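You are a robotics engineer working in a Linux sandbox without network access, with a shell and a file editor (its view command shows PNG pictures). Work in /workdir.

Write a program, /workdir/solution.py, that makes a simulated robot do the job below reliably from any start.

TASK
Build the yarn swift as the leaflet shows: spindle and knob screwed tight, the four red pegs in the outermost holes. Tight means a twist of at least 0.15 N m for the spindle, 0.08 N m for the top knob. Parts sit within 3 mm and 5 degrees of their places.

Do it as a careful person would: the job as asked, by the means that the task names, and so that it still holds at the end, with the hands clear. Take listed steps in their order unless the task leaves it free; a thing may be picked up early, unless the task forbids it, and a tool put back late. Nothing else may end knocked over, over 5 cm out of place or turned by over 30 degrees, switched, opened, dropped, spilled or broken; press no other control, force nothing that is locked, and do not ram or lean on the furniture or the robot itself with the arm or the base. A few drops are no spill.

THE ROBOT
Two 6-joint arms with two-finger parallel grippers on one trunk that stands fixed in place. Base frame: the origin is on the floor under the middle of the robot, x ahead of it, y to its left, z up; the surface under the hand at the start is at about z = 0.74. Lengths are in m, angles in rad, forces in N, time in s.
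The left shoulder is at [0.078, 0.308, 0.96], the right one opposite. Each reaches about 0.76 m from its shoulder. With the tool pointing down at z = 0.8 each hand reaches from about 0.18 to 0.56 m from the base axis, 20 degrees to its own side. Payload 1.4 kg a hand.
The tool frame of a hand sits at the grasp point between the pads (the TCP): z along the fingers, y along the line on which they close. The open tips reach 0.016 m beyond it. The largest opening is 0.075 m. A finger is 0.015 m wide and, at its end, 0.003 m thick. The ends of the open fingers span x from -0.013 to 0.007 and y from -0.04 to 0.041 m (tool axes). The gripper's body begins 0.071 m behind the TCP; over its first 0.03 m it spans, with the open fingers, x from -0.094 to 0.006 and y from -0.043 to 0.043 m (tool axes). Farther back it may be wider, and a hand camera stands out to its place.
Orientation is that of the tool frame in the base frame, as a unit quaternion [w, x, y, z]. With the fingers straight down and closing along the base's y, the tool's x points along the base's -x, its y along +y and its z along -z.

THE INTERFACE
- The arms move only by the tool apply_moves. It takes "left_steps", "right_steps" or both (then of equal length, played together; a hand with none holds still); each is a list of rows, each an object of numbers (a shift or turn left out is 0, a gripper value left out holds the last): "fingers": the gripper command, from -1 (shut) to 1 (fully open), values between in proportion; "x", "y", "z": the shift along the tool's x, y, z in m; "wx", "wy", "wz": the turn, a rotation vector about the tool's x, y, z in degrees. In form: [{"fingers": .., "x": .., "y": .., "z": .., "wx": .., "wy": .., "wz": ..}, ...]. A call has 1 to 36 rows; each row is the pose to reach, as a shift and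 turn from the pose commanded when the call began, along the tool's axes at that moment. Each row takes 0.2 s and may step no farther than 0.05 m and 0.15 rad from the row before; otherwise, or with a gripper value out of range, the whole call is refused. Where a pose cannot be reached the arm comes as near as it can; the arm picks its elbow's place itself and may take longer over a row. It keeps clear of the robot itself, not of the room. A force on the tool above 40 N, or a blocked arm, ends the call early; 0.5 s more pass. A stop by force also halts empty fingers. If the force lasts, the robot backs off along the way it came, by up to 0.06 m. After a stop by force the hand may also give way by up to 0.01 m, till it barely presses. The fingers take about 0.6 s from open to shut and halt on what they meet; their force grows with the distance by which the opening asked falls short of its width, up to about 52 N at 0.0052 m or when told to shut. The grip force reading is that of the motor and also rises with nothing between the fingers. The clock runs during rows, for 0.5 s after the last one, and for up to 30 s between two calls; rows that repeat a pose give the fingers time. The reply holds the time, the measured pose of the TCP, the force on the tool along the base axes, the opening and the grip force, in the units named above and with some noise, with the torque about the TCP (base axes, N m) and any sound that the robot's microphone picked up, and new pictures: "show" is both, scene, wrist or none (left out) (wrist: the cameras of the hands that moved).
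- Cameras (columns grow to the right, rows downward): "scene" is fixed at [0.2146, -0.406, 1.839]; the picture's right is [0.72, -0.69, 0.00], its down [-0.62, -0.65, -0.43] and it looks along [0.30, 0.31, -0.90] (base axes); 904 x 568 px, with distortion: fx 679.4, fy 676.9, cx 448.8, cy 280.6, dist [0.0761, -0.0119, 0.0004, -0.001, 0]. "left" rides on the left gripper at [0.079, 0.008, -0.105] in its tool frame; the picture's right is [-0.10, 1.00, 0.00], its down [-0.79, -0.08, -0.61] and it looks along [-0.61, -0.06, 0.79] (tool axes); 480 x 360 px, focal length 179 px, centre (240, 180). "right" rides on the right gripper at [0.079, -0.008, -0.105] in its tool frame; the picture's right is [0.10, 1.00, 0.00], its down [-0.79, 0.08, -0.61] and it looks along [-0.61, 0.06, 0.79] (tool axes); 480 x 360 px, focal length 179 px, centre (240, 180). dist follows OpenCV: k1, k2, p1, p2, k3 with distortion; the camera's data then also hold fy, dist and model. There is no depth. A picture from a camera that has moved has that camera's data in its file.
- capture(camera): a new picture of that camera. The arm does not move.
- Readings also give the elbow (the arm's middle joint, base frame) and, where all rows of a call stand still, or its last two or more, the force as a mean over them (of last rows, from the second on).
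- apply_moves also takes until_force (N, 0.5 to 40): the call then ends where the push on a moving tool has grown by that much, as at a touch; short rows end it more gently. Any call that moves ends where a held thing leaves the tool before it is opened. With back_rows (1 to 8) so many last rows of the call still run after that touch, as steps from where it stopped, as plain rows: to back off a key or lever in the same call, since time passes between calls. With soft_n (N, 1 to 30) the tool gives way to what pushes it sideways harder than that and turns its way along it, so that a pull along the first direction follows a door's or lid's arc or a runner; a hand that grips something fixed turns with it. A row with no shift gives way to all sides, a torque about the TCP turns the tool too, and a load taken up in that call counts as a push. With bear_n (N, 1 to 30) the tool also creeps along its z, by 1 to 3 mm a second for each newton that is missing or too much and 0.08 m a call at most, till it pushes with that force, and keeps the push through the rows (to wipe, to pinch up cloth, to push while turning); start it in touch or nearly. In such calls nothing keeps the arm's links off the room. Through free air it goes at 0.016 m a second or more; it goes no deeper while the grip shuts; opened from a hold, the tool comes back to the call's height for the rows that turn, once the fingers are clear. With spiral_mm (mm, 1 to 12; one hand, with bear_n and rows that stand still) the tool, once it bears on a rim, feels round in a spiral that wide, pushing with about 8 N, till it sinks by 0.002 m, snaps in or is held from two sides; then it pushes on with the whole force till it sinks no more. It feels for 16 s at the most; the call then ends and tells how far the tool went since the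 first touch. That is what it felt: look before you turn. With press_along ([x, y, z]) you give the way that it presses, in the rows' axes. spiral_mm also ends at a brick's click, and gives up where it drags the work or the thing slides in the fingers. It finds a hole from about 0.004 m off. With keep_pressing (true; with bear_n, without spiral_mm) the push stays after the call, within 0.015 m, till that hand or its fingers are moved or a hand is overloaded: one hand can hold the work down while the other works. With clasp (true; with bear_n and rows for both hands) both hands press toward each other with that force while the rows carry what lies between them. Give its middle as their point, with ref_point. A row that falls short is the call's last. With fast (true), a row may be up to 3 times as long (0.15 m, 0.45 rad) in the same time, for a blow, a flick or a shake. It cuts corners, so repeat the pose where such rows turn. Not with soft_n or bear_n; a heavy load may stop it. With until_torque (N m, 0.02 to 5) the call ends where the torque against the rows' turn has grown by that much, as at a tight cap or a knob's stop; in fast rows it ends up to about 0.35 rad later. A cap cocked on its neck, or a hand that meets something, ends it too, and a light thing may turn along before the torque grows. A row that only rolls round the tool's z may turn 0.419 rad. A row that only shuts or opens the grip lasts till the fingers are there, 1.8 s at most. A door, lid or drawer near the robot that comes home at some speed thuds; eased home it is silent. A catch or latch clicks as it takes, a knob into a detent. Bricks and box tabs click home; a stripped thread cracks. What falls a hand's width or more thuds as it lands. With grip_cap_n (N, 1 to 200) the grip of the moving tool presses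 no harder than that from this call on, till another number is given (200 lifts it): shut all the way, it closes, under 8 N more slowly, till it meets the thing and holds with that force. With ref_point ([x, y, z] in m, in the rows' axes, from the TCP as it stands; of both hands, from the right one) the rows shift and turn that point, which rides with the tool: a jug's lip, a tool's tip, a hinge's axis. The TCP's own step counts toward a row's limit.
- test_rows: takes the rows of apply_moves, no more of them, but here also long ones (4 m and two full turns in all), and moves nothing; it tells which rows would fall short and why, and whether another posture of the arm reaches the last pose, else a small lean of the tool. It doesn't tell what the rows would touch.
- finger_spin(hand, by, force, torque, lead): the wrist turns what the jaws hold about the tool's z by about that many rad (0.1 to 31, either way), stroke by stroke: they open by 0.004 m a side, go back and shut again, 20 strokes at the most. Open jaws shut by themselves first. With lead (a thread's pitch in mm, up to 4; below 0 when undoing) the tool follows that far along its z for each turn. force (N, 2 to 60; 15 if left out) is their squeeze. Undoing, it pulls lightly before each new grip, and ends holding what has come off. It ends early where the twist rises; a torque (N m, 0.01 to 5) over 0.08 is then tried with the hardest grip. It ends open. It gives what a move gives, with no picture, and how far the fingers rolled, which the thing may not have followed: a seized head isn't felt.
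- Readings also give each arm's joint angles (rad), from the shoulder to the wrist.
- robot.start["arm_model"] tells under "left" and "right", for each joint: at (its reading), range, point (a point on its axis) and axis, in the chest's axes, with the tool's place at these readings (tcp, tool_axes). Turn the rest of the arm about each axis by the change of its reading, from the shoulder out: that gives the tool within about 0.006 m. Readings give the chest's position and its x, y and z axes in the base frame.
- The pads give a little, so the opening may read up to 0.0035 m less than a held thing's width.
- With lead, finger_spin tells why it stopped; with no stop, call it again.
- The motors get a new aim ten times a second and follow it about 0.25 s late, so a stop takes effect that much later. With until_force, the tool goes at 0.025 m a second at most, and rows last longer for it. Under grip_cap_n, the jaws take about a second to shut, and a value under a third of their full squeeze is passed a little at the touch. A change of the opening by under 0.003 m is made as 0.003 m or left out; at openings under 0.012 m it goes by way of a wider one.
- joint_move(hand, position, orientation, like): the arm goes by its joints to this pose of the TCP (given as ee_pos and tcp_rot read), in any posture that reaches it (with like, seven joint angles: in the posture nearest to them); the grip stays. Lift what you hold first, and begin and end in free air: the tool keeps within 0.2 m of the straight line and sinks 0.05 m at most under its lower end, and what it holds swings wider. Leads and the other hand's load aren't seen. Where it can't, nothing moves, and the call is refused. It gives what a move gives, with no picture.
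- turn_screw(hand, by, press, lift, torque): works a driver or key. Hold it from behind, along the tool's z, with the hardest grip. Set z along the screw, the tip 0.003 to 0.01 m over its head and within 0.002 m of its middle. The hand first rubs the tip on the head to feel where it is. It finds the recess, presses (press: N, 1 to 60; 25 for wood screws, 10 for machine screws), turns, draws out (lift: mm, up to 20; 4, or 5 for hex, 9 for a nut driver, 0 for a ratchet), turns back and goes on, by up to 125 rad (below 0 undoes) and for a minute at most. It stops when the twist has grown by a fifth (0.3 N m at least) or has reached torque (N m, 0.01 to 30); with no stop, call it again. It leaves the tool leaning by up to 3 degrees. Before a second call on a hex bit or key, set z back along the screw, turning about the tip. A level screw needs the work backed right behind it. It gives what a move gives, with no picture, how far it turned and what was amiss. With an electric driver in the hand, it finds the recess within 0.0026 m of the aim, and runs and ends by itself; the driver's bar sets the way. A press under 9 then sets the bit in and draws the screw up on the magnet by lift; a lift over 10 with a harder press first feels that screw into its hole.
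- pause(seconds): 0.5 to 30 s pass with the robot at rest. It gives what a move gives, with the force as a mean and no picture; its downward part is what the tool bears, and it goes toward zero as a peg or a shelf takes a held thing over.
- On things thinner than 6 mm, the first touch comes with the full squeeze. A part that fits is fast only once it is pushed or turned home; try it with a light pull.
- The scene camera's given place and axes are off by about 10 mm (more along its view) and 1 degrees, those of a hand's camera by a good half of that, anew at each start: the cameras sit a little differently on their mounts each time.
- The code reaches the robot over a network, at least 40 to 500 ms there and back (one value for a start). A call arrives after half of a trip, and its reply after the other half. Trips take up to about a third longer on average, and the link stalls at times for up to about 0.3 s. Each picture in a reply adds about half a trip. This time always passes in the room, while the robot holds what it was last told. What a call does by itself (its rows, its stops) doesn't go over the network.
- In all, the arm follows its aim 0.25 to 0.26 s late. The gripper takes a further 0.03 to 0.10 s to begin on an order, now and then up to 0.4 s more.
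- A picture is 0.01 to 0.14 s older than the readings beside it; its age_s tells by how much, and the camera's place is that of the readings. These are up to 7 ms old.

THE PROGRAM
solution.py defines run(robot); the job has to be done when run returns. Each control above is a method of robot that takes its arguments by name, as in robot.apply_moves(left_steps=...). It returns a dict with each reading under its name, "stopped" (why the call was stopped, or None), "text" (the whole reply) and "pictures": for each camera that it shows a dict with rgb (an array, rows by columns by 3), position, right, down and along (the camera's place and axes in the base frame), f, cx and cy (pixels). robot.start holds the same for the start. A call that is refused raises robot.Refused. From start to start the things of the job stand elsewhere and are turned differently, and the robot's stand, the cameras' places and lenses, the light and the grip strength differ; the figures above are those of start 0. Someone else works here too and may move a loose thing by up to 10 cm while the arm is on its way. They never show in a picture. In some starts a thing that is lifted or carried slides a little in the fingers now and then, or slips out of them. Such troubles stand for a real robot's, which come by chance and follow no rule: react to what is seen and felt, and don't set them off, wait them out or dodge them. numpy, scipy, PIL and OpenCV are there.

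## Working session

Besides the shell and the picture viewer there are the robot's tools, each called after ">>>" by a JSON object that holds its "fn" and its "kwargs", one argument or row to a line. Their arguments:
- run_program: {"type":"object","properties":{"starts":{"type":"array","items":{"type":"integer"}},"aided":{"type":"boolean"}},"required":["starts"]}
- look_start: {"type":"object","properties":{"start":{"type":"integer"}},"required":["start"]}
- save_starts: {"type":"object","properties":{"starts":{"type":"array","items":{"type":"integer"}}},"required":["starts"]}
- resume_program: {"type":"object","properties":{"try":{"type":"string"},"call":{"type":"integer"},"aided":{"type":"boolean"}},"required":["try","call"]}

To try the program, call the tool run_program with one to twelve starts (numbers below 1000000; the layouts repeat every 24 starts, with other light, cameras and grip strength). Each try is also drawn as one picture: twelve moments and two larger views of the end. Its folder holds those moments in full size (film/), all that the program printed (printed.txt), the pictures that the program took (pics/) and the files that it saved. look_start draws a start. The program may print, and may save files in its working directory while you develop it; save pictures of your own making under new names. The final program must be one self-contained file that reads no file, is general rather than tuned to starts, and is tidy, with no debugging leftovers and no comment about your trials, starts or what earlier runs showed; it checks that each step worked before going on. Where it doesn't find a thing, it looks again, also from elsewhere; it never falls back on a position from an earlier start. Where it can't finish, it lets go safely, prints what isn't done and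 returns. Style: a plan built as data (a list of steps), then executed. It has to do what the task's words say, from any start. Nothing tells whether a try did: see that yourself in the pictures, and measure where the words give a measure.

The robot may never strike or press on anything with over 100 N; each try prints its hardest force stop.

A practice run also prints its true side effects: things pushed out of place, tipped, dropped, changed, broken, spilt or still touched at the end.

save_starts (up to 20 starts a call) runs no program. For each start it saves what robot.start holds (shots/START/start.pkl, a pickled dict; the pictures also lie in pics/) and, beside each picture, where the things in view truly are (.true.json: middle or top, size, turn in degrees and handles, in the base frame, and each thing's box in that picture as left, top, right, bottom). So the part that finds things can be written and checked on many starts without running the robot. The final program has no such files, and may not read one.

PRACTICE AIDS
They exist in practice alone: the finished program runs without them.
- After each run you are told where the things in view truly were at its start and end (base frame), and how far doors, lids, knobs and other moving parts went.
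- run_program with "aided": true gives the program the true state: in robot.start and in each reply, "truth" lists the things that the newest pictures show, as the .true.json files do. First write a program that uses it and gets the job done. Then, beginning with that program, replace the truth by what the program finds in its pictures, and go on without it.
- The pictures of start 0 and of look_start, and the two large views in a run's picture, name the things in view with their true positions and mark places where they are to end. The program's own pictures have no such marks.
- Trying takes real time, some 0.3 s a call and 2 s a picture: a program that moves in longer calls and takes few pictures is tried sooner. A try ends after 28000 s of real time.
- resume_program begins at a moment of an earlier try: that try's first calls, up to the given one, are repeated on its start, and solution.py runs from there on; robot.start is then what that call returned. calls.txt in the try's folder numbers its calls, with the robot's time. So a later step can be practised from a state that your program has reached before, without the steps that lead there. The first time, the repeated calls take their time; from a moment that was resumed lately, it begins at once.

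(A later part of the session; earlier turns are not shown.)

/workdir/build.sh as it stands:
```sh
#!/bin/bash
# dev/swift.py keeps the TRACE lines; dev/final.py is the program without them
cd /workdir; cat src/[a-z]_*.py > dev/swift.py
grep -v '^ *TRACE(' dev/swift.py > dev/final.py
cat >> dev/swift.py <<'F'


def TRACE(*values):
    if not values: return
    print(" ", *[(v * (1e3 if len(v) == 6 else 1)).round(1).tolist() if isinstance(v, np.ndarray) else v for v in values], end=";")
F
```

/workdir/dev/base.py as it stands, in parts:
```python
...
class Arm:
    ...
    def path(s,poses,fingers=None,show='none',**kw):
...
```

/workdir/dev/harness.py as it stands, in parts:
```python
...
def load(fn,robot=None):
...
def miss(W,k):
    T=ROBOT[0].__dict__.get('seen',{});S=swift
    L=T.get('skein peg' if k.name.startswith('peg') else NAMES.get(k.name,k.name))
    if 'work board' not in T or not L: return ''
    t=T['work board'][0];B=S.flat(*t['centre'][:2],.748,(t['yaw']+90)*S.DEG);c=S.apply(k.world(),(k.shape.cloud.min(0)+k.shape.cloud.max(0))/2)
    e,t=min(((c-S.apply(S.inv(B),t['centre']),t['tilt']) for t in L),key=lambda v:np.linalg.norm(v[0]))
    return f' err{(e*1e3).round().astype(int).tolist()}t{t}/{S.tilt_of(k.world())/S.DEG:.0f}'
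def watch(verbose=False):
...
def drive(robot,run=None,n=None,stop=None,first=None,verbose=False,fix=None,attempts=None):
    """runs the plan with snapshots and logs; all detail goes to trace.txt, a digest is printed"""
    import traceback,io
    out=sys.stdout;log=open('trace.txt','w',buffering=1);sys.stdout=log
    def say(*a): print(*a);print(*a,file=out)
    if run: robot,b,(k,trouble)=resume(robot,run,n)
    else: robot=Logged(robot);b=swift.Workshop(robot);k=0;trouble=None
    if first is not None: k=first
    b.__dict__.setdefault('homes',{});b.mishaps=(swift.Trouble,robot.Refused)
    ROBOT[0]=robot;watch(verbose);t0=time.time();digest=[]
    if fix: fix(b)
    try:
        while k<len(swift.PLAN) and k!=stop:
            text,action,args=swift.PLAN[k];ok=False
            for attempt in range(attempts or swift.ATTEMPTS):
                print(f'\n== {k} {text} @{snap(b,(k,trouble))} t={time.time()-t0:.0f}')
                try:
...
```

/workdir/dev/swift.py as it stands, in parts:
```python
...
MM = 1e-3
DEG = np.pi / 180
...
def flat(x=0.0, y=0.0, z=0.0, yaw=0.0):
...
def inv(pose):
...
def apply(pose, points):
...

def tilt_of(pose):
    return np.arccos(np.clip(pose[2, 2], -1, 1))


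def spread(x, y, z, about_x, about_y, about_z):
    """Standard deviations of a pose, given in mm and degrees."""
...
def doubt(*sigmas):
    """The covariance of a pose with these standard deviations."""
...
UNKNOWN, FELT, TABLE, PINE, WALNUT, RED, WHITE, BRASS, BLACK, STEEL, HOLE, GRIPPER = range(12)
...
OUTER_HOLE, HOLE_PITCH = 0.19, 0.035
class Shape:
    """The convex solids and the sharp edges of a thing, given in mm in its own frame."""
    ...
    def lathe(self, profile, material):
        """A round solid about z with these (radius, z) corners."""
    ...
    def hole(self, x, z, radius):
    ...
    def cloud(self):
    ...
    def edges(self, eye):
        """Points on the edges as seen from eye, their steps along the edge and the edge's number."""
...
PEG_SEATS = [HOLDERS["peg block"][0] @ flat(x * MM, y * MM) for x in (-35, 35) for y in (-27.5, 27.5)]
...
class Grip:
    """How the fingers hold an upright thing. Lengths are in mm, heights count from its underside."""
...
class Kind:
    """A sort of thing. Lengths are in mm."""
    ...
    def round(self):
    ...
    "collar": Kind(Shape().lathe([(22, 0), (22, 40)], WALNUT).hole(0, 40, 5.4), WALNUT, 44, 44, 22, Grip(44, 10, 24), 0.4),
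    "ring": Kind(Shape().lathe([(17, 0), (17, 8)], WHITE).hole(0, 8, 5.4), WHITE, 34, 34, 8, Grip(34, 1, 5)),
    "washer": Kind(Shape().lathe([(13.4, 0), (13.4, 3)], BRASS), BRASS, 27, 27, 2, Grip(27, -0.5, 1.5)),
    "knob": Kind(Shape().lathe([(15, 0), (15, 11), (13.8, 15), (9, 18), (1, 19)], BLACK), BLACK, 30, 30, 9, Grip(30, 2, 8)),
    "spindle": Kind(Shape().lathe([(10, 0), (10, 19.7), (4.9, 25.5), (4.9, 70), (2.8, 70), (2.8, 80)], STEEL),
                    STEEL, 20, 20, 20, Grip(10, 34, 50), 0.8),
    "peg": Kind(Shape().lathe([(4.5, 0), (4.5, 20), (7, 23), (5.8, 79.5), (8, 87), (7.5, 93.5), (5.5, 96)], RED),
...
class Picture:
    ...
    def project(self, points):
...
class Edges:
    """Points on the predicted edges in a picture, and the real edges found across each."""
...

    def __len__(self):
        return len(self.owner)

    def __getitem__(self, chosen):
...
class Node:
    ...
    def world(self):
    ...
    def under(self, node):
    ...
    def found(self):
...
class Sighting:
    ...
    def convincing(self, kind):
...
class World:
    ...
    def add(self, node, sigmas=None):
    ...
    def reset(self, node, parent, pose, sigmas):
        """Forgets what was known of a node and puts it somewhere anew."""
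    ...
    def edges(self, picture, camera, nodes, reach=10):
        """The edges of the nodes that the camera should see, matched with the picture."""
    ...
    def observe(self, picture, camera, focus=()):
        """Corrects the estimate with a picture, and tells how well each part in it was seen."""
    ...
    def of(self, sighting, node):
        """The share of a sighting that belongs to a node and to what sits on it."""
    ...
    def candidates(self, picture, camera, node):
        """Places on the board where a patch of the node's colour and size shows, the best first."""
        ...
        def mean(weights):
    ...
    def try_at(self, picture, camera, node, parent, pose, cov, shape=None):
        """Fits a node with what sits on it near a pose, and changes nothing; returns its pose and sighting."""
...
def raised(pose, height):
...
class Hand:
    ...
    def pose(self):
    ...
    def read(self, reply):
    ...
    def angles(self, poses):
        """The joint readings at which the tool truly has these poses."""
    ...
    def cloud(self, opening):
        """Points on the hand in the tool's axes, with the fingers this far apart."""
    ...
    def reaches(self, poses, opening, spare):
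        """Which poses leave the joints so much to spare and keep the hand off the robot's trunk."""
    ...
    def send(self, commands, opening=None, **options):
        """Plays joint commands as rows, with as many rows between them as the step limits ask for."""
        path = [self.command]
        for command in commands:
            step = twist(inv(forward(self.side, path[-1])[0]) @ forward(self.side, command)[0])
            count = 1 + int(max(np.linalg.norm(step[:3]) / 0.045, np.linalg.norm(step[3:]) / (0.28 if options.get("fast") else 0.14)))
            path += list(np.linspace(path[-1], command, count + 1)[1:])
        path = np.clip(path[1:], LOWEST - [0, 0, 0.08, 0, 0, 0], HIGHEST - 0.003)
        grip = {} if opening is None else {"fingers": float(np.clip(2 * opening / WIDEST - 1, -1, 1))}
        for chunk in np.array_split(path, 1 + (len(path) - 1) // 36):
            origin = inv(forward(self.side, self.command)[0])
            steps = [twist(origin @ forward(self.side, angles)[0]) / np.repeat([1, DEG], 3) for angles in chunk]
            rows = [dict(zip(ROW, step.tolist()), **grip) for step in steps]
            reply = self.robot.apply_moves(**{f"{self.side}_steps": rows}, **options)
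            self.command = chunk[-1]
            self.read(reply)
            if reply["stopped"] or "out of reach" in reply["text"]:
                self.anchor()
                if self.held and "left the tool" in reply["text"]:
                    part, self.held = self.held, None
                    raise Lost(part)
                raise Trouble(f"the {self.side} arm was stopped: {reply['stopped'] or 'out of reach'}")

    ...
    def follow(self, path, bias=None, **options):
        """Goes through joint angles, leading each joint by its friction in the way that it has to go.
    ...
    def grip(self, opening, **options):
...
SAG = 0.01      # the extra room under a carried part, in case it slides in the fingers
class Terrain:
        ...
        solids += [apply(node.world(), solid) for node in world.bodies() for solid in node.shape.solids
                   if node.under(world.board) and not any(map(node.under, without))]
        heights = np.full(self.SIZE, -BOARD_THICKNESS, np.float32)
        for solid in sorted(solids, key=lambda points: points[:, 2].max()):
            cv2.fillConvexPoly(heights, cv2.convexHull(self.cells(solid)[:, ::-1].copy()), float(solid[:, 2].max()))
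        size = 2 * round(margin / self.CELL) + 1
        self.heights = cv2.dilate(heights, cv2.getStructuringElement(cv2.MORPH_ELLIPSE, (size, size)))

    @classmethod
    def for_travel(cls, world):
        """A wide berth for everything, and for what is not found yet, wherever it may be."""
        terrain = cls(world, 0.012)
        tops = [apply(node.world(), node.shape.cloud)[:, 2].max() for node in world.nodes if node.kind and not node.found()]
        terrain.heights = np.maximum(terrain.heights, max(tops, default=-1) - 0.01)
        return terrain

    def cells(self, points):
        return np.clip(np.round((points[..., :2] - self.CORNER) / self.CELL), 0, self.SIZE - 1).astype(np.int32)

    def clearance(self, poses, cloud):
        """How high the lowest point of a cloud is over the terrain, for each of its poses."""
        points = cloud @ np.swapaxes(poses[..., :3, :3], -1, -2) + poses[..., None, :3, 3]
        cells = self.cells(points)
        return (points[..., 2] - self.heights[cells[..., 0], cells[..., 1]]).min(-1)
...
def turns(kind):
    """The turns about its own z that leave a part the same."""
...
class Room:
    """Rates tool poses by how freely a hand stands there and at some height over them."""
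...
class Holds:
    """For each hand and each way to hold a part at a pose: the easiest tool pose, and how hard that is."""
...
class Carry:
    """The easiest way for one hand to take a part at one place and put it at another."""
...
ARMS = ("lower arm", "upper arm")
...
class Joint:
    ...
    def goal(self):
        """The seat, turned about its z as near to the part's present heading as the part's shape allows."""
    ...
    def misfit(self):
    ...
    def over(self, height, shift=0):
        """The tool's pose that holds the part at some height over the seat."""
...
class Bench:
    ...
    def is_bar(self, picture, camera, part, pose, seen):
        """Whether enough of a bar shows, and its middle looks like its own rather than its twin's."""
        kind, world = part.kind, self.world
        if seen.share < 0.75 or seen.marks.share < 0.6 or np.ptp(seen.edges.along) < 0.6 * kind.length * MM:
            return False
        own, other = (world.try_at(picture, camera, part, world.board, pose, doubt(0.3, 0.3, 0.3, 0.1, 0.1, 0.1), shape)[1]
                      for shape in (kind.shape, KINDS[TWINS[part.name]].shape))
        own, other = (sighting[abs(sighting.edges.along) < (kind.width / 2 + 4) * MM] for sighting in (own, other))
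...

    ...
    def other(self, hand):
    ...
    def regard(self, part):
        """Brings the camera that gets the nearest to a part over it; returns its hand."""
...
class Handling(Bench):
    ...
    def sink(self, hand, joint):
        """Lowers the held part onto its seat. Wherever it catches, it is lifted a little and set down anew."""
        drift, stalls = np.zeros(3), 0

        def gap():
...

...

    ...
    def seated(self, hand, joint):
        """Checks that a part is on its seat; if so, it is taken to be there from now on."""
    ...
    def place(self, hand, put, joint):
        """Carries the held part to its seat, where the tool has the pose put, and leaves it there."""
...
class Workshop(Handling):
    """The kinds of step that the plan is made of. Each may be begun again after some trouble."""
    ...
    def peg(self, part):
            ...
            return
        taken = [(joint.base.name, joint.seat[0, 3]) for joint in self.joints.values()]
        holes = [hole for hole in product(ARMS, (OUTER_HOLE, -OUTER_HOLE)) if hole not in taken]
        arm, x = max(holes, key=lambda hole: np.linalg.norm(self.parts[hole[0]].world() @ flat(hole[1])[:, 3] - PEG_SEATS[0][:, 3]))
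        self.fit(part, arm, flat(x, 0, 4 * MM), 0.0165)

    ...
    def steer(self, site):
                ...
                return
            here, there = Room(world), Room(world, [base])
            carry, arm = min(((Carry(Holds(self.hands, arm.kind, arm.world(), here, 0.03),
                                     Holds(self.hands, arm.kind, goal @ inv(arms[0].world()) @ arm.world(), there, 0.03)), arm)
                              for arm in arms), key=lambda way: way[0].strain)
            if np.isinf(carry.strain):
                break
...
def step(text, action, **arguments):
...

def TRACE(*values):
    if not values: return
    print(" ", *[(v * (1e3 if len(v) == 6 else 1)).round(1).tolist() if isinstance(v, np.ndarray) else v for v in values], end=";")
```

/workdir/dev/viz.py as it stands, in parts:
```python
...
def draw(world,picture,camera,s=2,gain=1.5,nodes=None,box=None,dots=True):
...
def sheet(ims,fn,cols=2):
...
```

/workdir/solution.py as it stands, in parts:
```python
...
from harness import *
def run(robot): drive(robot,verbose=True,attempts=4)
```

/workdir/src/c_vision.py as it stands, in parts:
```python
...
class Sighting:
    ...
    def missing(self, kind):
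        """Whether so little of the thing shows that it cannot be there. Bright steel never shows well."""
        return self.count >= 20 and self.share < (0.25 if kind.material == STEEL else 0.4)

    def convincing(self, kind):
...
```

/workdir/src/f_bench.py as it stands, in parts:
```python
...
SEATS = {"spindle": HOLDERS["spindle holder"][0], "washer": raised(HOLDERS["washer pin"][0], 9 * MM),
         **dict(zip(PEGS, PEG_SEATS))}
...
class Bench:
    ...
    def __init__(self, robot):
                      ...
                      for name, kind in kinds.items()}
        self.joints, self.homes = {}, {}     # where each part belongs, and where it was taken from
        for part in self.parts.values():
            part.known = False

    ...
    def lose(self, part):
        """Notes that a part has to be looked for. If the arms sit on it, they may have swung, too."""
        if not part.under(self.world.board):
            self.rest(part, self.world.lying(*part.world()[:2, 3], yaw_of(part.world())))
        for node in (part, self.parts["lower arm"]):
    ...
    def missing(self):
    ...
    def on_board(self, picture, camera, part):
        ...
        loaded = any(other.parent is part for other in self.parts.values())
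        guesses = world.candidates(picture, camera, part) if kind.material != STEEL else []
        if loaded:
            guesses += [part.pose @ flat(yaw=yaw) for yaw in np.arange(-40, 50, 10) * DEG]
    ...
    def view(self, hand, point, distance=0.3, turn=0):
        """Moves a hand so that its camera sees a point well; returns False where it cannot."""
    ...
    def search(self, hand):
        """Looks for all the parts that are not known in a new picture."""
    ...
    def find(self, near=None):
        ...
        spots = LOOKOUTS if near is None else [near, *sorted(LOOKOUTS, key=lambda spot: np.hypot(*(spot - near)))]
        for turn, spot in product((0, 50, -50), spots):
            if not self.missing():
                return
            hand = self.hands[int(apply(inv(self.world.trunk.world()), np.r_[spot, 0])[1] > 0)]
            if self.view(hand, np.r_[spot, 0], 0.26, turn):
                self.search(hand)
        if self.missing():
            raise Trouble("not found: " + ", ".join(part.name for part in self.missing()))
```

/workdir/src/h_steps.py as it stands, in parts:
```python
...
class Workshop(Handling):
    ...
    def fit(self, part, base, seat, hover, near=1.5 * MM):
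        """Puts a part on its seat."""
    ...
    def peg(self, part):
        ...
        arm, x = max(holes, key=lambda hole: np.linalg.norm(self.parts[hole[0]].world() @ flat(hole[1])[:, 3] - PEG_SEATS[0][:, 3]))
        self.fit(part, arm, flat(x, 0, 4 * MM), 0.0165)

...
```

View /workdir/tmp/w.png

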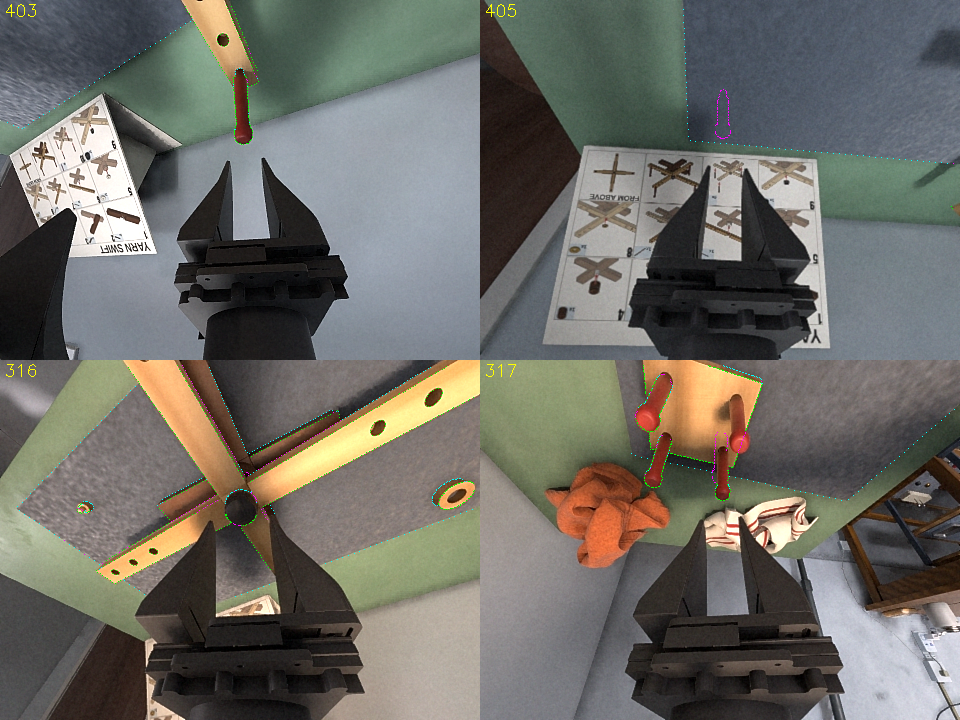

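```bash
cd /workdir && python3 - <<'E'
p='src/f_bench.py';s=open(p).read()
s=s.replace('''        self.joints, self.homes = {}, {}     # where each part belongs, and where it was taken from
''','''        self.joints, self.homes = {}, {}    # where each part belongs, and where it was taken from
        self.loose = {part for name, part in self.parts.items() if name not in SEATS}   # what may stand anywhere
''')
s=s.replace('''        """Notes that a part has to be looked for. If the arms sit on it, they may have swung, too."""
''','''        """Notes that a part has to be looked for. If the arms sit on it, they may have swung, too."""
        self.loose.add(part)
''')
s=s.replace('''        guesses = world.candidates(picture, camera, part) if kind.material != STEEL else []
''','''        guesses = world.candidates(picture, camera, part) if part in self.loose and kind.material != STEEL else []
''')
s=s.replace('''        for turn, spot in product((0, 50, -50), spots):
            if not self.missing():
                return
            hand = self.hands[int(apply(inv(self.world.trunk.world()), np.r_[spot, 0])[1] > 0)]
            if self.view(hand, np.r_[spot, 0], 0.26, turn):
                self.search(hand)
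        if self.missing():
''','''        for turn in (0, 50, -50):
            for spot in spots:
                hand = self.hands[int(apply(inv(self.world.trunk.world()), np.r_[spot, 0])[1] > 0)]
                if self.missing() and self.view(hand, np.r_[spot, 0], 0.26, turn):
                    self.search(hand)
            self.loose.update(self.missing())
        if self.missing():
''')
open(p,'w').write(s)
E
./build.sh; python3 dev/show.py 043_start49 246 253 -s 3 -b 160,80,320,220 -g 2.2 -c 2 && cp tmp/w.png tmp/w1.png; grep -n -B4 -A8 "does not sit" runs/043_start52/trace.txt runs/043_start62/trace.txt | cut -c18-300
```

```text
246 {'studded foot': (177, 0.93), 'lower arm': (140, 0.92), 'upper arm': (95, 0.97), 'knob': (95, 0.29)}
253 {'studded foot': (188, 0.9), 'lower arm': (143, 0.92), 'upper arm': (93, 1.0), 'knob': (97, 0.68)}
trace.txt-227-   look[434] 0.93 lower arm 85 0.85 peg 4 49 0.94 err[0, 1, 0]t0/1
trace.txt-228-   look[435] 0.89 lower arm 367 0.88 peg 4 81 0.88 err[0, 1, 0]t0/1
trace.txt-229-  witness [-0.8, 1.2, 38.9, -9.0, -10.0, -0.0];   look[436] 0.88 lower arm 331 0.86 peg 4 78 0.82 err[0, 0, 1]t0/0
trace.txt-230-  (0.4,0.4,16.1);  plunge -3.7 0.5N;  plunge -10.3 2.8N;   look[443] 0.89 lower arm 445 0.89 peg 4 88 0.93
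trace.txt:231:  left [-0.6, 0.2, 2.9, 1.4, -18.7, 0.0] 88 0.93;!! 17 @443 the peg 4 does not sit right in peg>fit>bring>place [([398, 314, 868], -100.0, 0), ([210, 122, 868], -151.0, 0), ([590, 126, 868], -109.0, 0), ([403, -66, 868], -140.0, 0)]
trace.txt-232-
trace.txt-233-== 17 put peg 4 into an outermost hole @443 t=1402
trace.txt-234-   look[447] 0.86 lower arm 430 0.86 peg 4 82 0.85
trace.txt-235-  left [0.5, 0.7, -4.3, 9.7, 13.1, -0.1] 82 0.85;
trace.txt-236-   truth [([398, 314, 868], -100.0, 0), ([210, 122, 868], -151.0, 0), ([590, 126, 868], -109.0, 0), ([403, -66, 868], -140.0, 0)] foot [([401, 124, 764], -90.0, 0)] studd [0, 0, 0] peg 4 [0, 1, 0]
trace.txt-237-
trace.txt-238-== 18 turn the arms in line with the feet @447 t=1409
trace.txt-239-  steer [-0.5, -0.2, 0.0, 2.4, -1.2, 21.8];

trace.txt-190-   look[382] 0.86 upper arm 166 0.96 peg 3 49 1.00 err[0, 0, 1]t0/0
trace.txt-191-   look[383] 0.91 upper arm 99 0.96 peg 3 120 0.84 err[0, 0, 1]t0/1
trace.txt-192-  witness [1.1, -2.4, 40.1, 2.8, -8.5, 0.0];   look[384] 0.91 upper arm 120 0.97 peg 3 123 0.84 err[0, 0, 1]t0/0
trace.txt-193-  (-0.1,-0.1,14.7);  plunge -3.2 2.4N;  plunge -8.8 2.7N;   look[391] 0.95 upper arm 206 0.94 peg 3 128 0.94
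trace.txt:194:  left [-0.0, -0.5, 2.4, 11.7, -44.2, 0.3] 128 0.94;!! 16 @391 the peg 3 does not sit right in peg>fit>bring>place [([206, 127, 868], -171.0, 0), ([586, 119, 868], -132.0, 0), ([391, -67, 868], -161.0, 0)]
trace.txt-195-
trace.txt-196-== 16 put peg 3 into an outermost hole @391 t=1265
trace.txt-197-   look[395] 0.96 upper arm 258 0.95 peg 3 121 0.97
trace.txt-198-  left [0.1, -0.5, -0.2, -2.8, -7.4, -0.0] 121 0.97;
trace.txt-199-   truth [([206, 127, 868], -171.0, 0), ([586, 119, 868], -132.0, 0), ([391, -67, 868], -161.0, 0)] foot [([396, 123, 764], -93.0, 0)] studd [0, -1, -1] peg 3 [0, 0, 1]
trace.txt-200-
trace.txt-201-== 17 put peg 4 into an outermost hole @395 t=1273
trace.txt-202-  carry left 0.91 False;   look[396] 0.94 peg 4 80 0.80
```

View /workdir/tmp/w1.png

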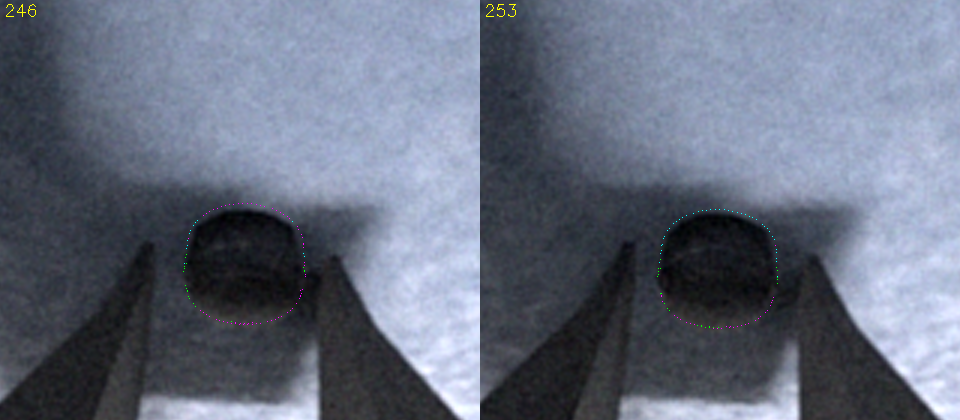

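```bash
cd /workdir && for s in 51 52 54 55 62 66 71; do echo -n "$s: "; awk '/== 11 /{f=1} /== 12 /{f=0} f' runs/043_start$s/trace.txt | grep -o "look\[[0-9]*\][^;]*knob [0-9]* [0-9.]*" | sed 's/look\[\([0-9]*\)\].*knob/\1/' | tr '\n' ';'; echo; done; python3 - <<'E'
import json,glob
f=sorted(glob.glob('shots/*/pics/000_scene.true.json'))[0]
d=json.load(open(f));d=d['things'] if isinstance(d,dict) else d
for t in d:
    if t['name'] in('top knob','brass washer'): print(t)
E
```

```text
51: 255 64 0.94;256 75 1.00;257 85 0.93;259 58 0.95;260 58 0.81;261 58 0.55;263 58 0.57;266 70 0.74;
52: 259 61 1.00;260 74 0.93;261 86 0.88;263 59 0.93;264 58 0.93;265 58 0.79;268 58 0.79;271 72 0.78;
54: 224 0 0.00;225 0 0.00;226 94 0.87;228 0 0.00;229 63 0.46;230 63 0.87;232 63 0.79;235 81 0.73;
55: 278 66 0.71;279 75 0.64;280 84 0.65;282 56 0.79;283 58 0.86;284 58 0.72;287 65 0.78;290 72 0.83;
62: 246 88 0.98;247 85 0.95;248 84 0.98;250 57 0.89;251 57 0.93;252 57 0.68;254 56 0.43;257 90 0.88;
66: 247 63 0.92;248 73 0.97;249 92 0.83;251 67 0.93;252 64 0.86;253 65 0.89;255 65 0.63;258 72 0.86;
71: 249 67 0.73;250 85 0.62;251 101 0.45;254 61 0.98;255 59 0.58;256 59 0.64;258 59 0.49;258 72 0.67;261 79 0.62;
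{'name': 'brass washer', 'centre': [0.322, -0.276, 0.758], 'size': [0.027, 0.027, 0.003], 'yaw': -89.0, 'tilt': 0, 'foot_top_z': [0.757, 0.76], 'box': [416, 484, 433, 503]}
{'name': 'top knob', 'centre': [0.466, -0.257, 0.757], 'size': [0.03, 0.03, 0.019], 'yaw': -89.0, 'tilt': 0, 'foot_top_z': [0.748, 0.767], 'box': [472, 411, 491, 431]}
```

```bash
cd /workdir && cat > dev/zoom.py <<'E'
"""zoom.py part half scale run:n ... : crops round a part, raw above and with the model below"""
import sys,glob; sys.path.insert(0,'/workdir/dev')
from harness import *
from swift import *
from viz import *
name,h,s=sys.argv[1],int(sys.argv[2]),int(sys.argv[3]);A=[];B=[]
for a in sys.argv[4:]:
    run,n=a.split(':');d=glob.glob(f'/workdir/runs/{run}*')[0]
    W,pic,cam,focus=load(f'{d}/obs/{int(n):04d}.pkl');seen=W.observe(pic,cam,focus)
    k=next(k for k in W.nodes if k.name==name);c=pic.project(apply(inv(cam.world())@k.world(),k.shape.cloud.mean(0))).astype(int)
    c=np.clip(c,h,pic.size-h);box=[c[0]-h,c[1]-h,c[0]+h,c[1]+h];print(a,W.of(seen,k).count,round(W.of(seen,k).share,2))
    A.append(draw(W,pic,cam,s,2.0,nodes=[W.table],box=box,dots=False).copy());B.append(draw(W,pic,cam,s,2.0,nodes=[k],box=box,dots=True).copy())
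sheet(A+B,'/workdir/tmp/w.png',len(A))
E
python3 dev/zoom.py knob 28 4 043_start54:226 043_start62:248 043_start66:249 043_start71:251 043_start71:254 043_start62:254
```

```text
043_start54:226 94 0.87
043_start62:248 85 0.98
043_start66:249 91 0.84
043_start71:251 98 0.43
043_start71:254 61 0.98
043_start62:254 56 0.43
```

View /workdir/tmp/w.png

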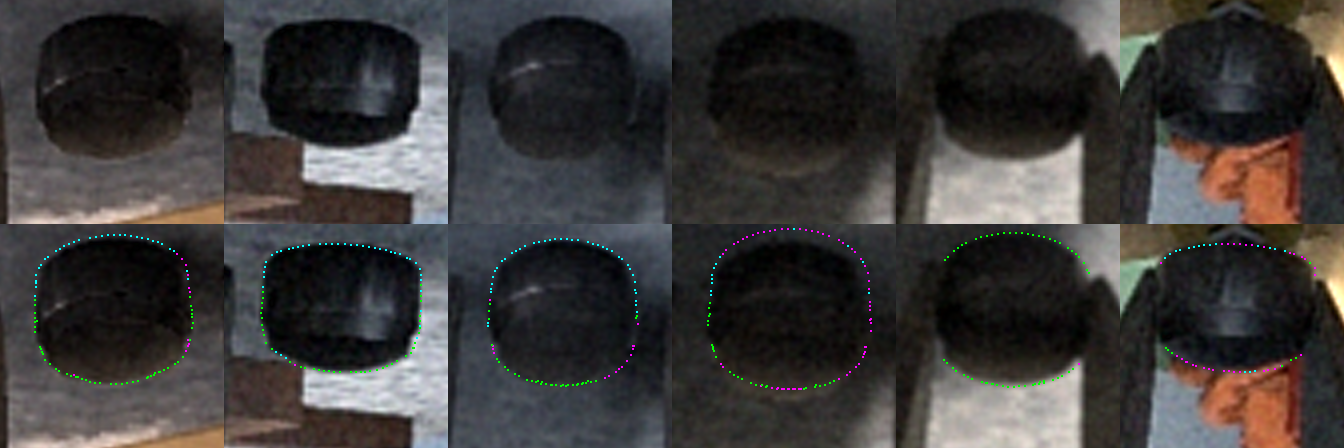

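```bash
cd /workdir && python3 - <<'E'
p='src/c_vision.py';s=open(p).read()
s=s.replace('''        """Whether so little of the thing shows that it cannot be there. Bright steel never shows well."""
        return self.count >= 20 and self.share < (0.25 if kind.material == STEEL else 0.4)
''','''        """Whether so little of the thing shows that it cannot be there. Steel and black never show well."""
        return self.count >= 20 and self.share < (0.25 if kind.material in (STEEL, BLACK) else 0.4)
''')
open(p,'w').write(s)
p='src/h_steps.py';s=open(p).read()
s=s.replace("self.fit(part, arm, flat(x, 0, 4 * MM), 0.0165)","self.fit(part, arm, flat(x, 0, 4 * MM), 0.0165, near=3 * MM)")
open(p,'w').write(s)
E
./build.sh; ls runs/043_start49; cat runs/043_start49/printed.txt | tail -30 | cut -c1-400; cat > dev/stats.py <<'E'
"""stats.py run: descents per step and final yaws"""
import sys,glob,re,pickle
for d in sorted(glob.glob(f'/workdir/runs/{sys.argv[1]}_start*')):
    t=open(d+'/trace.txt').read();o=[]
    for m in re.split(r'\n== ',t)[1:]:
        k=m.split()[0];w=''.join(re.findall(r'  ([DPR]);',m));pl=m.count('witness') 
        if 'P' in w or 'R' in w or (int(k) in range(14,18) and m.count('plunge')>3): o.append(f"{k}:{w or 'pl%d'%m.count('plunge')}")
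    last={}
    for n,name,kw,r in pickle.load(open(d+'/log.pkl','rb')):
        tr=r.get('truth') or [];tr=tr['things'] if isinstance(tr,dict) else tr
        for x in tr: last[x['name']]=x
    y=lambda n:round((last[n]['yaw']-last['studded foot']['yaw']+45)%90-45)
    print(d[-7:],*o,'| yaw',y('cross foot'),y('lower arm'),y('upper arm'))
E
python3 dev/stats.py 043
```

```text
calls.txt
film
film.png
log.pkl
obs
pics
printed.txt
snap
solution.py
trace.txt
!! 11 @246 the knob is not where it was in fit>bring>take>reach>sight [([450, -255, 757], -90.0, 0)]
DONE
0@10/52s 1@25/80s 2@38/107s 3@133/332s 4@154/366s 5@177/421s 6@196/463s 7@217/518s 8@227/545s 9@240/579s 10@242/584s 11@264/637s 12@350/995s 13@359/1022s 14@376/1065s 15@395/1116s 16@414/1166s 17@435/1222s 18@452/1264s 19@462/1279s
start49 5:DDDPPRPDDD 6:DDPPDD 7:DDDPPDPD 11:DP | yaw 0 1 -1
start51 1:DDPDDPPRPD 2:DDP 6:DDPPRDDD 7:DDDDPPDDPPRPP | yaw 0 1 1
start52 1:DDDPD 2:DDPPR 5:DDPPRPPRPDD | yaw 0 1 1
start54 5:DDPDDD 6:DDDPPDDD 7:DDDDPPRD | yaw 0 1 -1
start55 4:DDDDDDDDPPRPPRPDDDPPRPPDDDD 7:DDDPDPD 16:pl6 | yaw 0 1 1
start58 7:DDDDPD | yaw 1 1 -1
start62 1:DDDPDD 4:DDDDDPPRPPRPDDDD 5:DDPDDDD 6:DDDPPRPDDD | yaw 2 2 2
start63 4:DDDDDDDPPRPDDDD 6:DDDPDDD 7:DDDPPDPD 11:DDP | yaw 1 4 5
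start66 1:DDPPRDDPPD 4:DDDDDDPPDDDDD 5:DDDPDD 6:DDPDD 7:DDDDDPD | yaw 1 2 1
start71 1:DDDPPRPD 2:DDPPD 6:DDDPDDD 7:DDDDPPRPD 14:pl4 | yaw 0 0 0
```

```bash
cd /workdir && cat > build.sh <<'E'
#!/bin/bash
# dev/swift.py keeps the TRACE lines; dev/final.py is the program without them
cd /workdir
python3 - <<'P'
import glob,re
s="\n\n\n".join(open(f).read().strip("\n") for f in sorted(glob.glob("src/[a-z]_*.py")))+"\n"
open("dev/final.py","w").write(re.sub(r"(?m)^ *TRACE\(.*\n","",s))
open("dev/swift.py","w").write(s+'''

def TRACE(*values):
    if not values: return
    print(" ", *[(v * (1e3 if len(v) == 6 else 1)).round(1).tolist() if isinstance(v, np.ndarray) else v for v in values], end=";")
''')
P
E
./build.sh; cat > dev/lint.py <<'E'
import ast,re,collections
src=open('/workdir/dev/final.py').read();tree=ast.parse(src)
words=collections.Counter(re.findall(r'[A-Za-z_]\w*',src))
for n in ast.walk(tree):
    if isinstance(n,(ast.FunctionDef,ast.ClassDef)) and words[n.name]<2 and not n.name.startswith('__'): print('unused def',n.name)
    if isinstance(n,ast.FunctionDef):
        st={x.id for x in ast.walk(n) if isinstance(x,ast.Name) and isinstance(x.ctx,ast.Store)}|{a.arg for a in n.args.args}
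        ld={x.id for x in ast.walk(n) if isinstance(x,ast.Name) and isinstance(x.ctx,ast.Load)}
        if st-ld-{'_','self'}: print('unused local',n.name,st-ld-{'_','self'})
for n in tree.body:
    for x in ast.walk(n) if isinstance(n,ast.Assign) else ():
        if isinstance(x,ast.Name) and isinstance(x.ctx,ast.Store) and words[x.id]<2: print('unused global',x.id)
    if isinstance(n,(ast.Import,ast.ImportFrom)):
        for a in n.names:
            if words[a.asname or a.name]<2: print('unused import',a.name)
for a in set(re.findall(r'self\.(\w+)',src)):
    if len(re.findall(r'\.'+a+r'\b',src))<2 and words[a]<2: print('attr once',a)
print(len(src.splitlines()),'lines')
for i,l in enumerate(src.splitlines(),1):
    if len(l)>120: print(i,len(l),l.strip())
E
python3 dev/lint.py
```

```text
unused def tilt_of
2002 lines
391 123 "collar": Kind(Shape().lathe([(22, 0), (22, 40)], WALNUT).hole(0, 40, 5.4), WALNUT, 44, 44, 22, Grip(44, 10, 24), 0.4),
394 124 "knob": Kind(Shape().lathe([(15, 0), (15, 11), (13.8, 15), (9, 18), (1, 19)], BLACK), BLACK, 30, 30, 9, Grip(30, 2, 8)),
774 128 return Edges(owner[kept], along[kept], mark[kept], crease[kept], *np.zeros((2, 0, 2)), np.zeros((0, len(self.cov))),
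786 126 return Edges(owner, along, mark, crease, pixels, normals, slopes, noise, 1 / (noise ** 2 * (1 + 0.12 * counts[line])),
849 128 return sighting[np.isin(sighting.edges.owner, [number for number, other in enumerate(self.nodes) if other.under(node)])]
913 126 total, seen = (cv2.filter2D(image, -1, kernel, borderType=cv2.BORDER_CONSTANT) for image in (like * tells, tells))
945 123 return max((self.try_at(picture, camera, node, parent, pose, cov) for pose in poses), key=lambda fit: fit[1].merit)
1026 125 fine[tuple(index)] = not ((x < 0.17) & (z < 0.87) | (np.hypot(x - 0.06, abs(y) - 0.3) < 0.09) & (z < 1.03)).any()
1039 134 count = 1 + int(max(np.linalg.norm(step[:3]) / 0.045, np.linalg.norm(step[3:]) / (0.28 if options.get("fast") else 0.14)))
1093 124 path = [raised(way, 8 * MM) for way in before] + [raised(pose, height * MM) for height in (6, 8, 8, 6, 3.5, 1.2, 0)]
1136 124 tops = [apply(node.world(), node.shape.cloud)[:, 2].max() for node in world.nodes if node.kind and not node.found()]
1172 129 cloud = np.vstack([hand.cloud(hand.opening), apply(inv(start) @ raised(hand.held.world(), -SAG), hand.held.shape.cloud)])
1249 127 awkward = np.add.outer([(lean / (40 * DEG)) ** 2 + (offset / 100) ** 2 + 0.15 * (offset < 0) for lean, offset in ways],
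1271 122 grid = product(np.arange(-0.14, 0.15, 0.04), np.arange(-0.33, 0.34, 0.03), [0] if part.kind.round else [0, np.pi / 2])
1272 125 poses = np.array([flat(x, y, 0, yaw) for x, y, yaw in sorted(grid, key=lambda place: np.hypot(*(place[:2] - near[:2])))])
1305 127 free = hand.reaches(pose @ holds, grip.opening, 0.04) & (terrain.clearance(pose @ holds, hand.cloud(grip.opening)) > 0)
1401 129 _, seen = self.world.try_at(picture, camera, part, self.world.board, SEATS[part.name], doubt(1.5, 1.5, 0.5, 0.3, 0.3, 0))
1445 123 own, other = (world.try_at(picture, camera, part, world.board, pose, doubt(0.3, 0.3, 0.3, 0.1, 0.1, 0.1), shape)[1]
1648 122 return min(joint.misfit()[2], apply(inv(joint.goal()) @ hand.pose, hand.cloud(hand.opening))[:, 2].min() - MM)
1659 135 hand.follow(hand.angles(np.array([joint.over(max(height + z, -6 * MM), (x, y, 0) + probe - drift) for x, y, z in way])), 0)
1721 123 world.reset(part, base, goal @ flat(z=height, yaw=miss[5]), spread(0.3, 0.3, 0.1 + 100 * abs(height), 0.1, 0.1, 1))
1739 123 if part.parent is joint.base and joint.misfit()[2] < joint.near + 3 * MM and self.seated(self.regard(part), joint):
1826 132 arm, x = max(holes, key=lambda hole: np.linalg.norm(self.parts[hole[0]].world() @ flat(hole[1])[:, 3] - PEG_SEATS[0][:, 3]))
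1903 127 Holds(self.hands, arm.kind, goal @ inv(arms[0].world()) @ arm.world(), there, 0.03)), arm)
1968 126 step("put the washer on", Workshop.fit, part="washer", base="studded foot", seat=flat(z=0.086), hover=0.018, near=6 * MM),
```

```bash
cd /workdir && cp -r src tmp/src_v2 && cat > dev/rep.py <<'E'
import glob
def rep(a,b):
    hits=[f for f in sorted(glob.glob('/workdir/src/[a-z]_*.py')) if a in open(f).read()]
    assert len(hits)==1 and open(hits[0]).read().count(a)==1,(hits,a[:90])
    s=open(hits[0]).read();open(hits[0],'w').write(s.replace(a,b))
E
python3 - <<'E'
import sys;sys.path.insert(0,'dev')
from rep import rep
rep('''def tilt_of(pose):
    return np.arccos(np.clip(pose[2, 2], -1, 1))


''','')
rep('''.hole(0, 40, 5.4), WALNUT, 44, 44, 22, Grip(44, 10, 24), 0.4),''','''.hole(0, 40, 5.4),
                   WALNUT, 44, 44, 22, Grip(44, 10, 24), 0.4),''')
rep('''(1, 19)], BLACK), BLACK, 30, 30, 9, Grip(30, 2, 8)),''','''(1, 19)], BLACK),
                 BLACK, 30, 30, 9, Grip(30, 2, 8)),''')
rep('''    "ring": Kind(Shape().lathe([(17, 0), (17, 8)], WHITE).hole(0, 8, 5.4), WHITE, 34, 34, 8, Grip(34, 1, 5)),
    "washer": Kind(Shape().lathe([(13.4, 0), (13.4, 3)], BRASS), BRASS, 27, 27, 2, Grip(27, -0.5, 1.5)),
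''','''    "ring": Kind(Shape().lathe([(17, 0), (17, 8)], WHITE).hole(0, 8, 5.4),
                 WHITE, 34, 34, 8, Grip(34, 1, 5)),
    "washer": Kind(Shape().lathe([(13.4, 0), (13.4, 3)], BRASS),
                   BRASS, 27, 27, 2, Grip(27, -0.5, 1.5)),
''')
rep('''            return Edges(owner[kept], along[kept], mark[kept], crease[kept], *np.zeros((2, 0, 2)), np.zeros((0, len(self.cov))),
                         *np.zeros((2, 0)), *np.zeros((2, 0, 1)))
''','''            return Edges.none(len(self.cov))
''')
rep('''    def __len__(self):
        return len(self.owner)
''','''    @classmethod
    def none(cls, states):
        return cls(np.zeros(0, int), np.zeros(0), *np.zeros((2, 0), bool), *np.zeros((2, 0, 2)),
                   np.zeros((0, states)), *np.zeros((2, 0)), *np.zeros((2, 0, 1)))

    def __len__(self):
        return len(self.owner)
''')
rep('''        return Edges(owner, along, mark, crease, pixels, normals, slopes, noise, 1 / (noise ** 2 * (1 + 0.12 * counts[line])),
''','''        weight = 1 / (noise ** 2 * (1 + 0.12 * counts[line]))
        return Edges(owner, along, mark, crease, pixels, normals, slopes, noise, weight,
''')
rep('''        return sighting[np.isin(sighting.edges.owner, [number for number, other in enumerate(self.nodes) if other.under(node)])]
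''','''        numbers = [number for number, other in enumerate(self.nodes) if other.under(node)]
        return sighting[np.isin(sighting.edges.owner, numbers)]
''')
rep('''            total, seen = (cv2.filter2D(image, -1, kernel, borderType=cv2.BORDER_CONSTANT) for image in (like * tells, tells))
''','''            total, seen = (cv2.filter2D(image, -1, kernel, borderType=cv2.BORDER_CONSTANT)
                           for image in (like * tells, tells))
''')
rep('''        return max((self.try_at(picture, camera, node, parent, pose, cov) for pose in poses), key=lambda fit: fit[1].merit)''',
'''        fits = [self.try_at(picture, camera, node, parent, pose, cov) for pose in poses]
        return max(fits, key=lambda fit: fit[1].merit)''')
rep('''            fine[tuple(index)] = not ((x < 0.17) & (z < 0.87) | (np.hypot(x - 0.06, abs(y) - 0.3) < 0.09) & (z < 1.03)).any()
''','''            in_stand, in_shoulder = (x < 0.17) & (z < 0.87), (np.hypot(x - 0.06, abs(y) - 0.3) < 0.09) & (z < 1.03)
            fine[tuple(index)] = not (in_stand | in_shoulder).any()
''')
rep('''        path = [self.command]
''','''        path, turn = [self.command], 0.28 if options.get("fast") else 0.14
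''')
rep('''np.linalg.norm(step[3:]) / (0.28 if options.get("fast") else 0.14)))''','''np.linalg.norm(step[3:]) / turn))''')
rep('''        path = [raised(way, 8 * MM) for way in before] + [raised(pose, height * MM) for height in (6, 8, 8, 6, 3.5, 1.2, 0)]
''','''        path = [raised(way, 8 * MM) for way in before]
        path += [raised(pose, height * MM) for height in (6, 8, 8, 6, 3.5, 1.2, 0)]
''')
rep('''        terrain = cls(world, 0.012)
        tops = [apply(node.world(), node.shape.cloud)[:, 2].max() for node in world.nodes if node.kind and not node.found()]
''','''        terrain, unfound = cls(world, 0.012), [node for node in world.nodes if node.kind and not node.found()]
        tops = [apply(node.world(), node.shape.cloud)[:, 2].max() for node in unfound]
''')
rep('''        cloud = np.vstack([hand.cloud(hand.opening), apply(inv(start) @ raised(hand.held.world(), -SAG), hand.held.shape.cloud)])
''','''        load = apply(inv(start) @ raised(hand.held.world(), -SAG), hand.held.shape.cloud)
        cloud = np.vstack([hand.cloud(hand.opening), load])
''')
rep('''        awkward = np.add.outer([(lean / (40 * DEG)) ** 2 + (offset / 100) ** 2 + 0.15 * (offset < 0) for lean, offset in ways],
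                               np.repeat(np.square(rolls) / (7 * DEG) ** 2, len(turns(kind))))
''','''        costs = [(lean / (40 * DEG)) ** 2 + (offset / 100) ** 2 + 0.15 * (offset < 0) for lean, offset in ways]
        awkward = np.add.outer(costs, np.repeat(np.square(rolls) / (7 * DEG) ** 2, len(turns(kind))))
''')
rep('''    grid = product(np.arange(-0.14, 0.15, 0.04), np.arange(-0.33, 0.34, 0.03), [0] if part.kind.round else [0, np.pi / 2])
    poses = np.array([flat(x, y, 0, yaw) for x, y, yaw in sorted(grid, key=lambda place: np.hypot(*(place[:2] - near[:2])))])
''','''    grid = product(np.arange(-0.14, 0.15, 0.04), np.arange(-0.33, 0.34, 0.03))
    spots = sorted(grid, key=lambda spot: np.hypot(*(spot - near[:2])))
    poses = np.array([flat(x, y, 0, yaw) for x, y in spots for yaw in ([0] if part.kind.round else [0, np.pi / 2])])
''')
rep('''        free = hand.reaches(pose @ holds, grip.opening, 0.04) & (terrain.clearance(pose @ holds, hand.cloud(grip.opening)) > 0)
''','''        free = hand.reaches(pose @ holds, grip.opening, 0.04)
        free &= terrain.clearance(pose @ holds, hand.cloud(grip.opening)) > 0
''')
rep('''        _, seen = self.world.try_at(picture, camera, part, self.world.board, SEATS[part.name], doubt(1.5, 1.5, 0.5, 0.3, 0.3, 0))
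        if seen.convincing(part.kind):
            self.world.reset(part, self.world.board, SEATS[part.name], spread(0.7, 0.7, 0.1, 1.5, 1.5, 0))
''','''        world, seat = self.world, SEATS[part.name]
        _, seen = world.try_at(picture, camera, part, world.board, seat, doubt(1.5, 1.5, 0.5, 0.3, 0.3, 0))
        if seen.convincing(part.kind):
            world.reset(part, world.board, seat, spread(0.7, 0.7, 0.1, 1.5, 1.5, 0))
''')
rep('''        kind, world = part.kind, self.world
        if seen.share < 0.75''','''        kind, world, cov = part.kind, self.world, doubt(0.3, 0.3, 0.3, 0.1, 0.1, 0.1)
        if seen.share < 0.75''')
rep('''world.board, pose, doubt(0.3, 0.3, 0.3, 0.1, 0.1, 0.1), shape)[1]''','''world.board, pose, cov, shape)[1]''')
rep('''            return min(joint.misfit()[2], apply(inv(joint.goal()) @ hand.pose, hand.cloud(hand.opening))[:, 2].min() - MM)
''','''            tips = apply(inv(joint.goal()) @ hand.pose, hand.cloud(hand.opening))[:, 2].min()
            return min(joint.misfit()[2], tips - MM)
''')
rep('''            hand.follow(hand.angles(np.array([joint.over(max(height + z, -6 * MM), (x, y, 0) + probe - drift) for x, y, z in way])), 0)
''','''            poses = [joint.over(max(height + z, -6 * MM), (x, y, 0) + probe - drift) for x, y, z in way]
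            hand.follow(hand.angles(np.array(poses)), 0)
''')
rep('''Wherever it catches, it is lifted a little and set down anew."""''','''Wherever it catches, it is set down anew and rubbed about."""''')
rep('''        world.reset(part, base, goal @ flat(z=height, yaw=miss[5]), spread(0.3, 0.3, 0.1 + 100 * abs(height), 0.1, 0.1, 1))
''','''        sigmas = spread(0.3, 0.3, 0.1 + 0.1 * abs(height) / MM, 0.1, 0.1, 1)
        world.reset(part, base, goal @ flat(z=height, yaw=miss[5]), sigmas)
''')
rep('''        if part.parent is joint.base and joint.misfit()[2] < joint.near + 3 * MM and self.seated(self.regard(part), joint):
''','''        brought = part.parent is joint.base and joint.misfit()[2] < joint.near + 3 * MM
        if brought and self.seated(self.regard(part), joint):
''')
rep('''        holes = [hole for hole in product(ARMS, (OUTER_HOLE, -OUTER_HOLE)) if hole not in taken]
        arm, x = max(holes, key=lambda hole: np.linalg.norm(self.parts[hole[0]].world() @ flat(hole[1])[:, 3] - PEG_SEATS[0][:, 3]))
''','''        ways = {(arm, x): np.linalg.norm(apply(self.parts[arm].world(), (x, 0, 0)) - PEG_SEATS[0][:3, 3])
                for arm, x in product(ARMS, (OUTER_HOLE, -OUTER_HOLE)) if (arm, x) not in taken}
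        arm, x = max(ways, key=ways.get)
''')
rep('''            here, there = Room(world), Room(world, [base])
            carry, arm = min(((Carry(Holds(self.hands, arm.kind, arm.world(), here, 0.03),
                                     Holds(self.hands, arm.kind, goal @ inv(arms[0].world()) @ arm.world(), there, 0.03)), arm)
                              for arm in arms), key=lambda way: way[0].strain)
''','''            here, there, shift = Room(world), Room(world, [base]), goal @ inv(arms[0].world())
            carries = {arm: Carry(Holds(self.hands, arm.kind, arm.world(), here, 0.03),
                                  Holds(self.hands, arm.kind, shift @ arm.world(), there, 0.03)) for arm in arms}
            arm, carry = min(carries.items(), key=lambda entry: entry[1].strain)
''')
rep('''    step("put the washer on", Workshop.fit, part="washer", base="studded foot", seat=flat(z=0.086), hover=0.018, near=6 * MM),
''','''    step("put the washer on", Workshop.fit,
         part="washer", base="studded foot", seat=flat(z=0.086), hover=0.018, near=6 * MM),
''')
E
sed -i 's/{S.tilt_of(k.world())\/S.DEG:.0f}/{np.arccos(min(1,k.world()[2,2]))\/S.DEG:.0f}/' dev/harness.py; grep -n tilt_of dev/*.py | head; ./build.sh; python3 dev/lint.py; python3 dev/show.py 043_start66 403
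```

```text
dev/final.py:100:def tilt_of(pose):
dev/swift.py:100:def tilt_of(pose):
2022 lines
403 {'studded foot': (192, 0.97), 'lower arm': (192, 0.97), 'upper arm': (192, 0.97), 'peg 3': (113, 0.96)}
```

```bash
cd /workdir && sed -i "s/b.__dict__.setdefault('homes',{});/b.__dict__.setdefault('loose',{p for n,p in b.parts.items() if n not in swift.SEATS});/" dev/harness.py && cat solution.py && cp solution.py dev/wrapper.py && sed -i "s/drive(robot,verbose=True,attempts=4)/drive(robot,'043_start63',373,verbose=True,attempts=4)/" solution.py && cat solution.py
```

```text
import sys; sys.path.insert(0,'/workdir/dev')
from harness import *
def run(robot): drive(robot,verbose=True,attempts=4)
import sys; sys.path.insert(0,'/workdir/dev')
from harness import *
def run(robot): drive(robot,'043_start63',373,verbose=True,attempts=4)
```

>>> {"fn": "resume_program", "kwargs": {
  "try": "043_start63",
  "call": 373,
  "aided": true
}}

```text
start 63: the program ran to its end; ended at 1077 s after 90 calls; force stops 0; side effects: none; picture: runs/044_start63/film.png
truly, at the start (base frame, m): studded foot middle [0.435, 0.05, 0.763], turned -90.0 degrees; cross foot middle [0.425, -0.285, 0.758], turned 0.0 degrees; wooden collar middle [0.49, -0.116, 0.768], turned -111.0 degrees; bearing ring middle [0.34, -0.365, 0.744], turned -38.0 degrees; lower arm middle [0.225, 0.105, 0.757], turned -87.0 degrees; upper arm middle [0.288, 0.05, 0.757], turned -90.0 degrees; brass washer middle [0.255, -0.22, 0.758], turned -90.0 degrees; skein peg middle [0.51, 0.375, 0.796], turned -90.0 degrees; skein peg middle [0.44, 0.375, 0.796], turned -90.0 degrees; skein peg middle [0.51, 0.32, 0.796], turned -90.0 degrees; skein peg middle [0.44, 0.32, 0.796], turned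 -90.0 degrees; spindle middle [0.51, 0.24, 0.788], turned -90.0 degrees; top knob middle [0.4, -0.205, 0.757], turned -90.0 degrees; tea towel middle [0.352, 0.551, 0.76], its own corners [[0.395, 0.538, 0.741], [0.431, 0.658, 0.742], [0.354, 0.638, 0.742], [0.237, 0.494, 0.741]], 24% lying open; work board middle [0.38, 0.05, 0.752], turned -90.0 degrees; orange t-shirt middle [0.646, 0.558, 0.773], its own corners (two of the hem, then the upper outer ends) [[0.689, 0.543, 0.741], [0.635, 0.538, 0.741], [0.547, 0.539, 0.741], [0.691, 0.61, 0.741]], the middle of its top edge [0.616, 0.56, 0.797], 19% lying open
truly, at the end (base frame, m): studded foot middle [0.394, 0.113, 0.764], turned -94.0 degrees; cross foot middle [0.394, 0.113, 0.758], turned -3.0 degrees; wooden collar middle [0.394, 0.113, 0.788], turned -95.0 degrees; lower arm middle [0.394, 0.113, 0.825], turned -94.0 degrees; upper arm middle [0.394, 0.113, 0.825], turned -6.0 degrees; skein peg middle [0.407, 0.303, 0.868], turned -104.0 degrees; skein peg middle [0.583, 0.095, 0.868], turned -116.0 degrees; skein peg middle [0.381, -0.076, 0.868], turned -145.0 degrees; top knob middle [0.394, 0.113, 0.848], turned -56.0 degrees; tea towel middle [0.352, 0.551, 0.76], its own corners [[0.395, 0.538, 0.741], [0.431, 0.658, 0.742], [0.354, 0.638, 0.742], [0.237, 0.494, 0.741]], 24% lying open; orange t-shirt middle [0.646, 0.558, 0.773], its own corners (two of the hem, then the upper outer ends) [[0.689, 0.543, 0.741], [0.635, 0.538, 0.741], [0.547, 0.539, 0.741], [0.691, 0.61, 0.741]], the middle of its top edge [0.616, 0.56, 0.797], 19% lying open
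!! 15 @394 the left arm was stopped: out of reach in peg>fit>bring>place>release>withdraw>glide>follow>send [([204, 112, 868], -151.0, 0), ([393, -76, 868], -141.0, 0)]
DONE
15@398/46s 16@415/83s 17@433/118s 18@450/154s 19@460/168s
```

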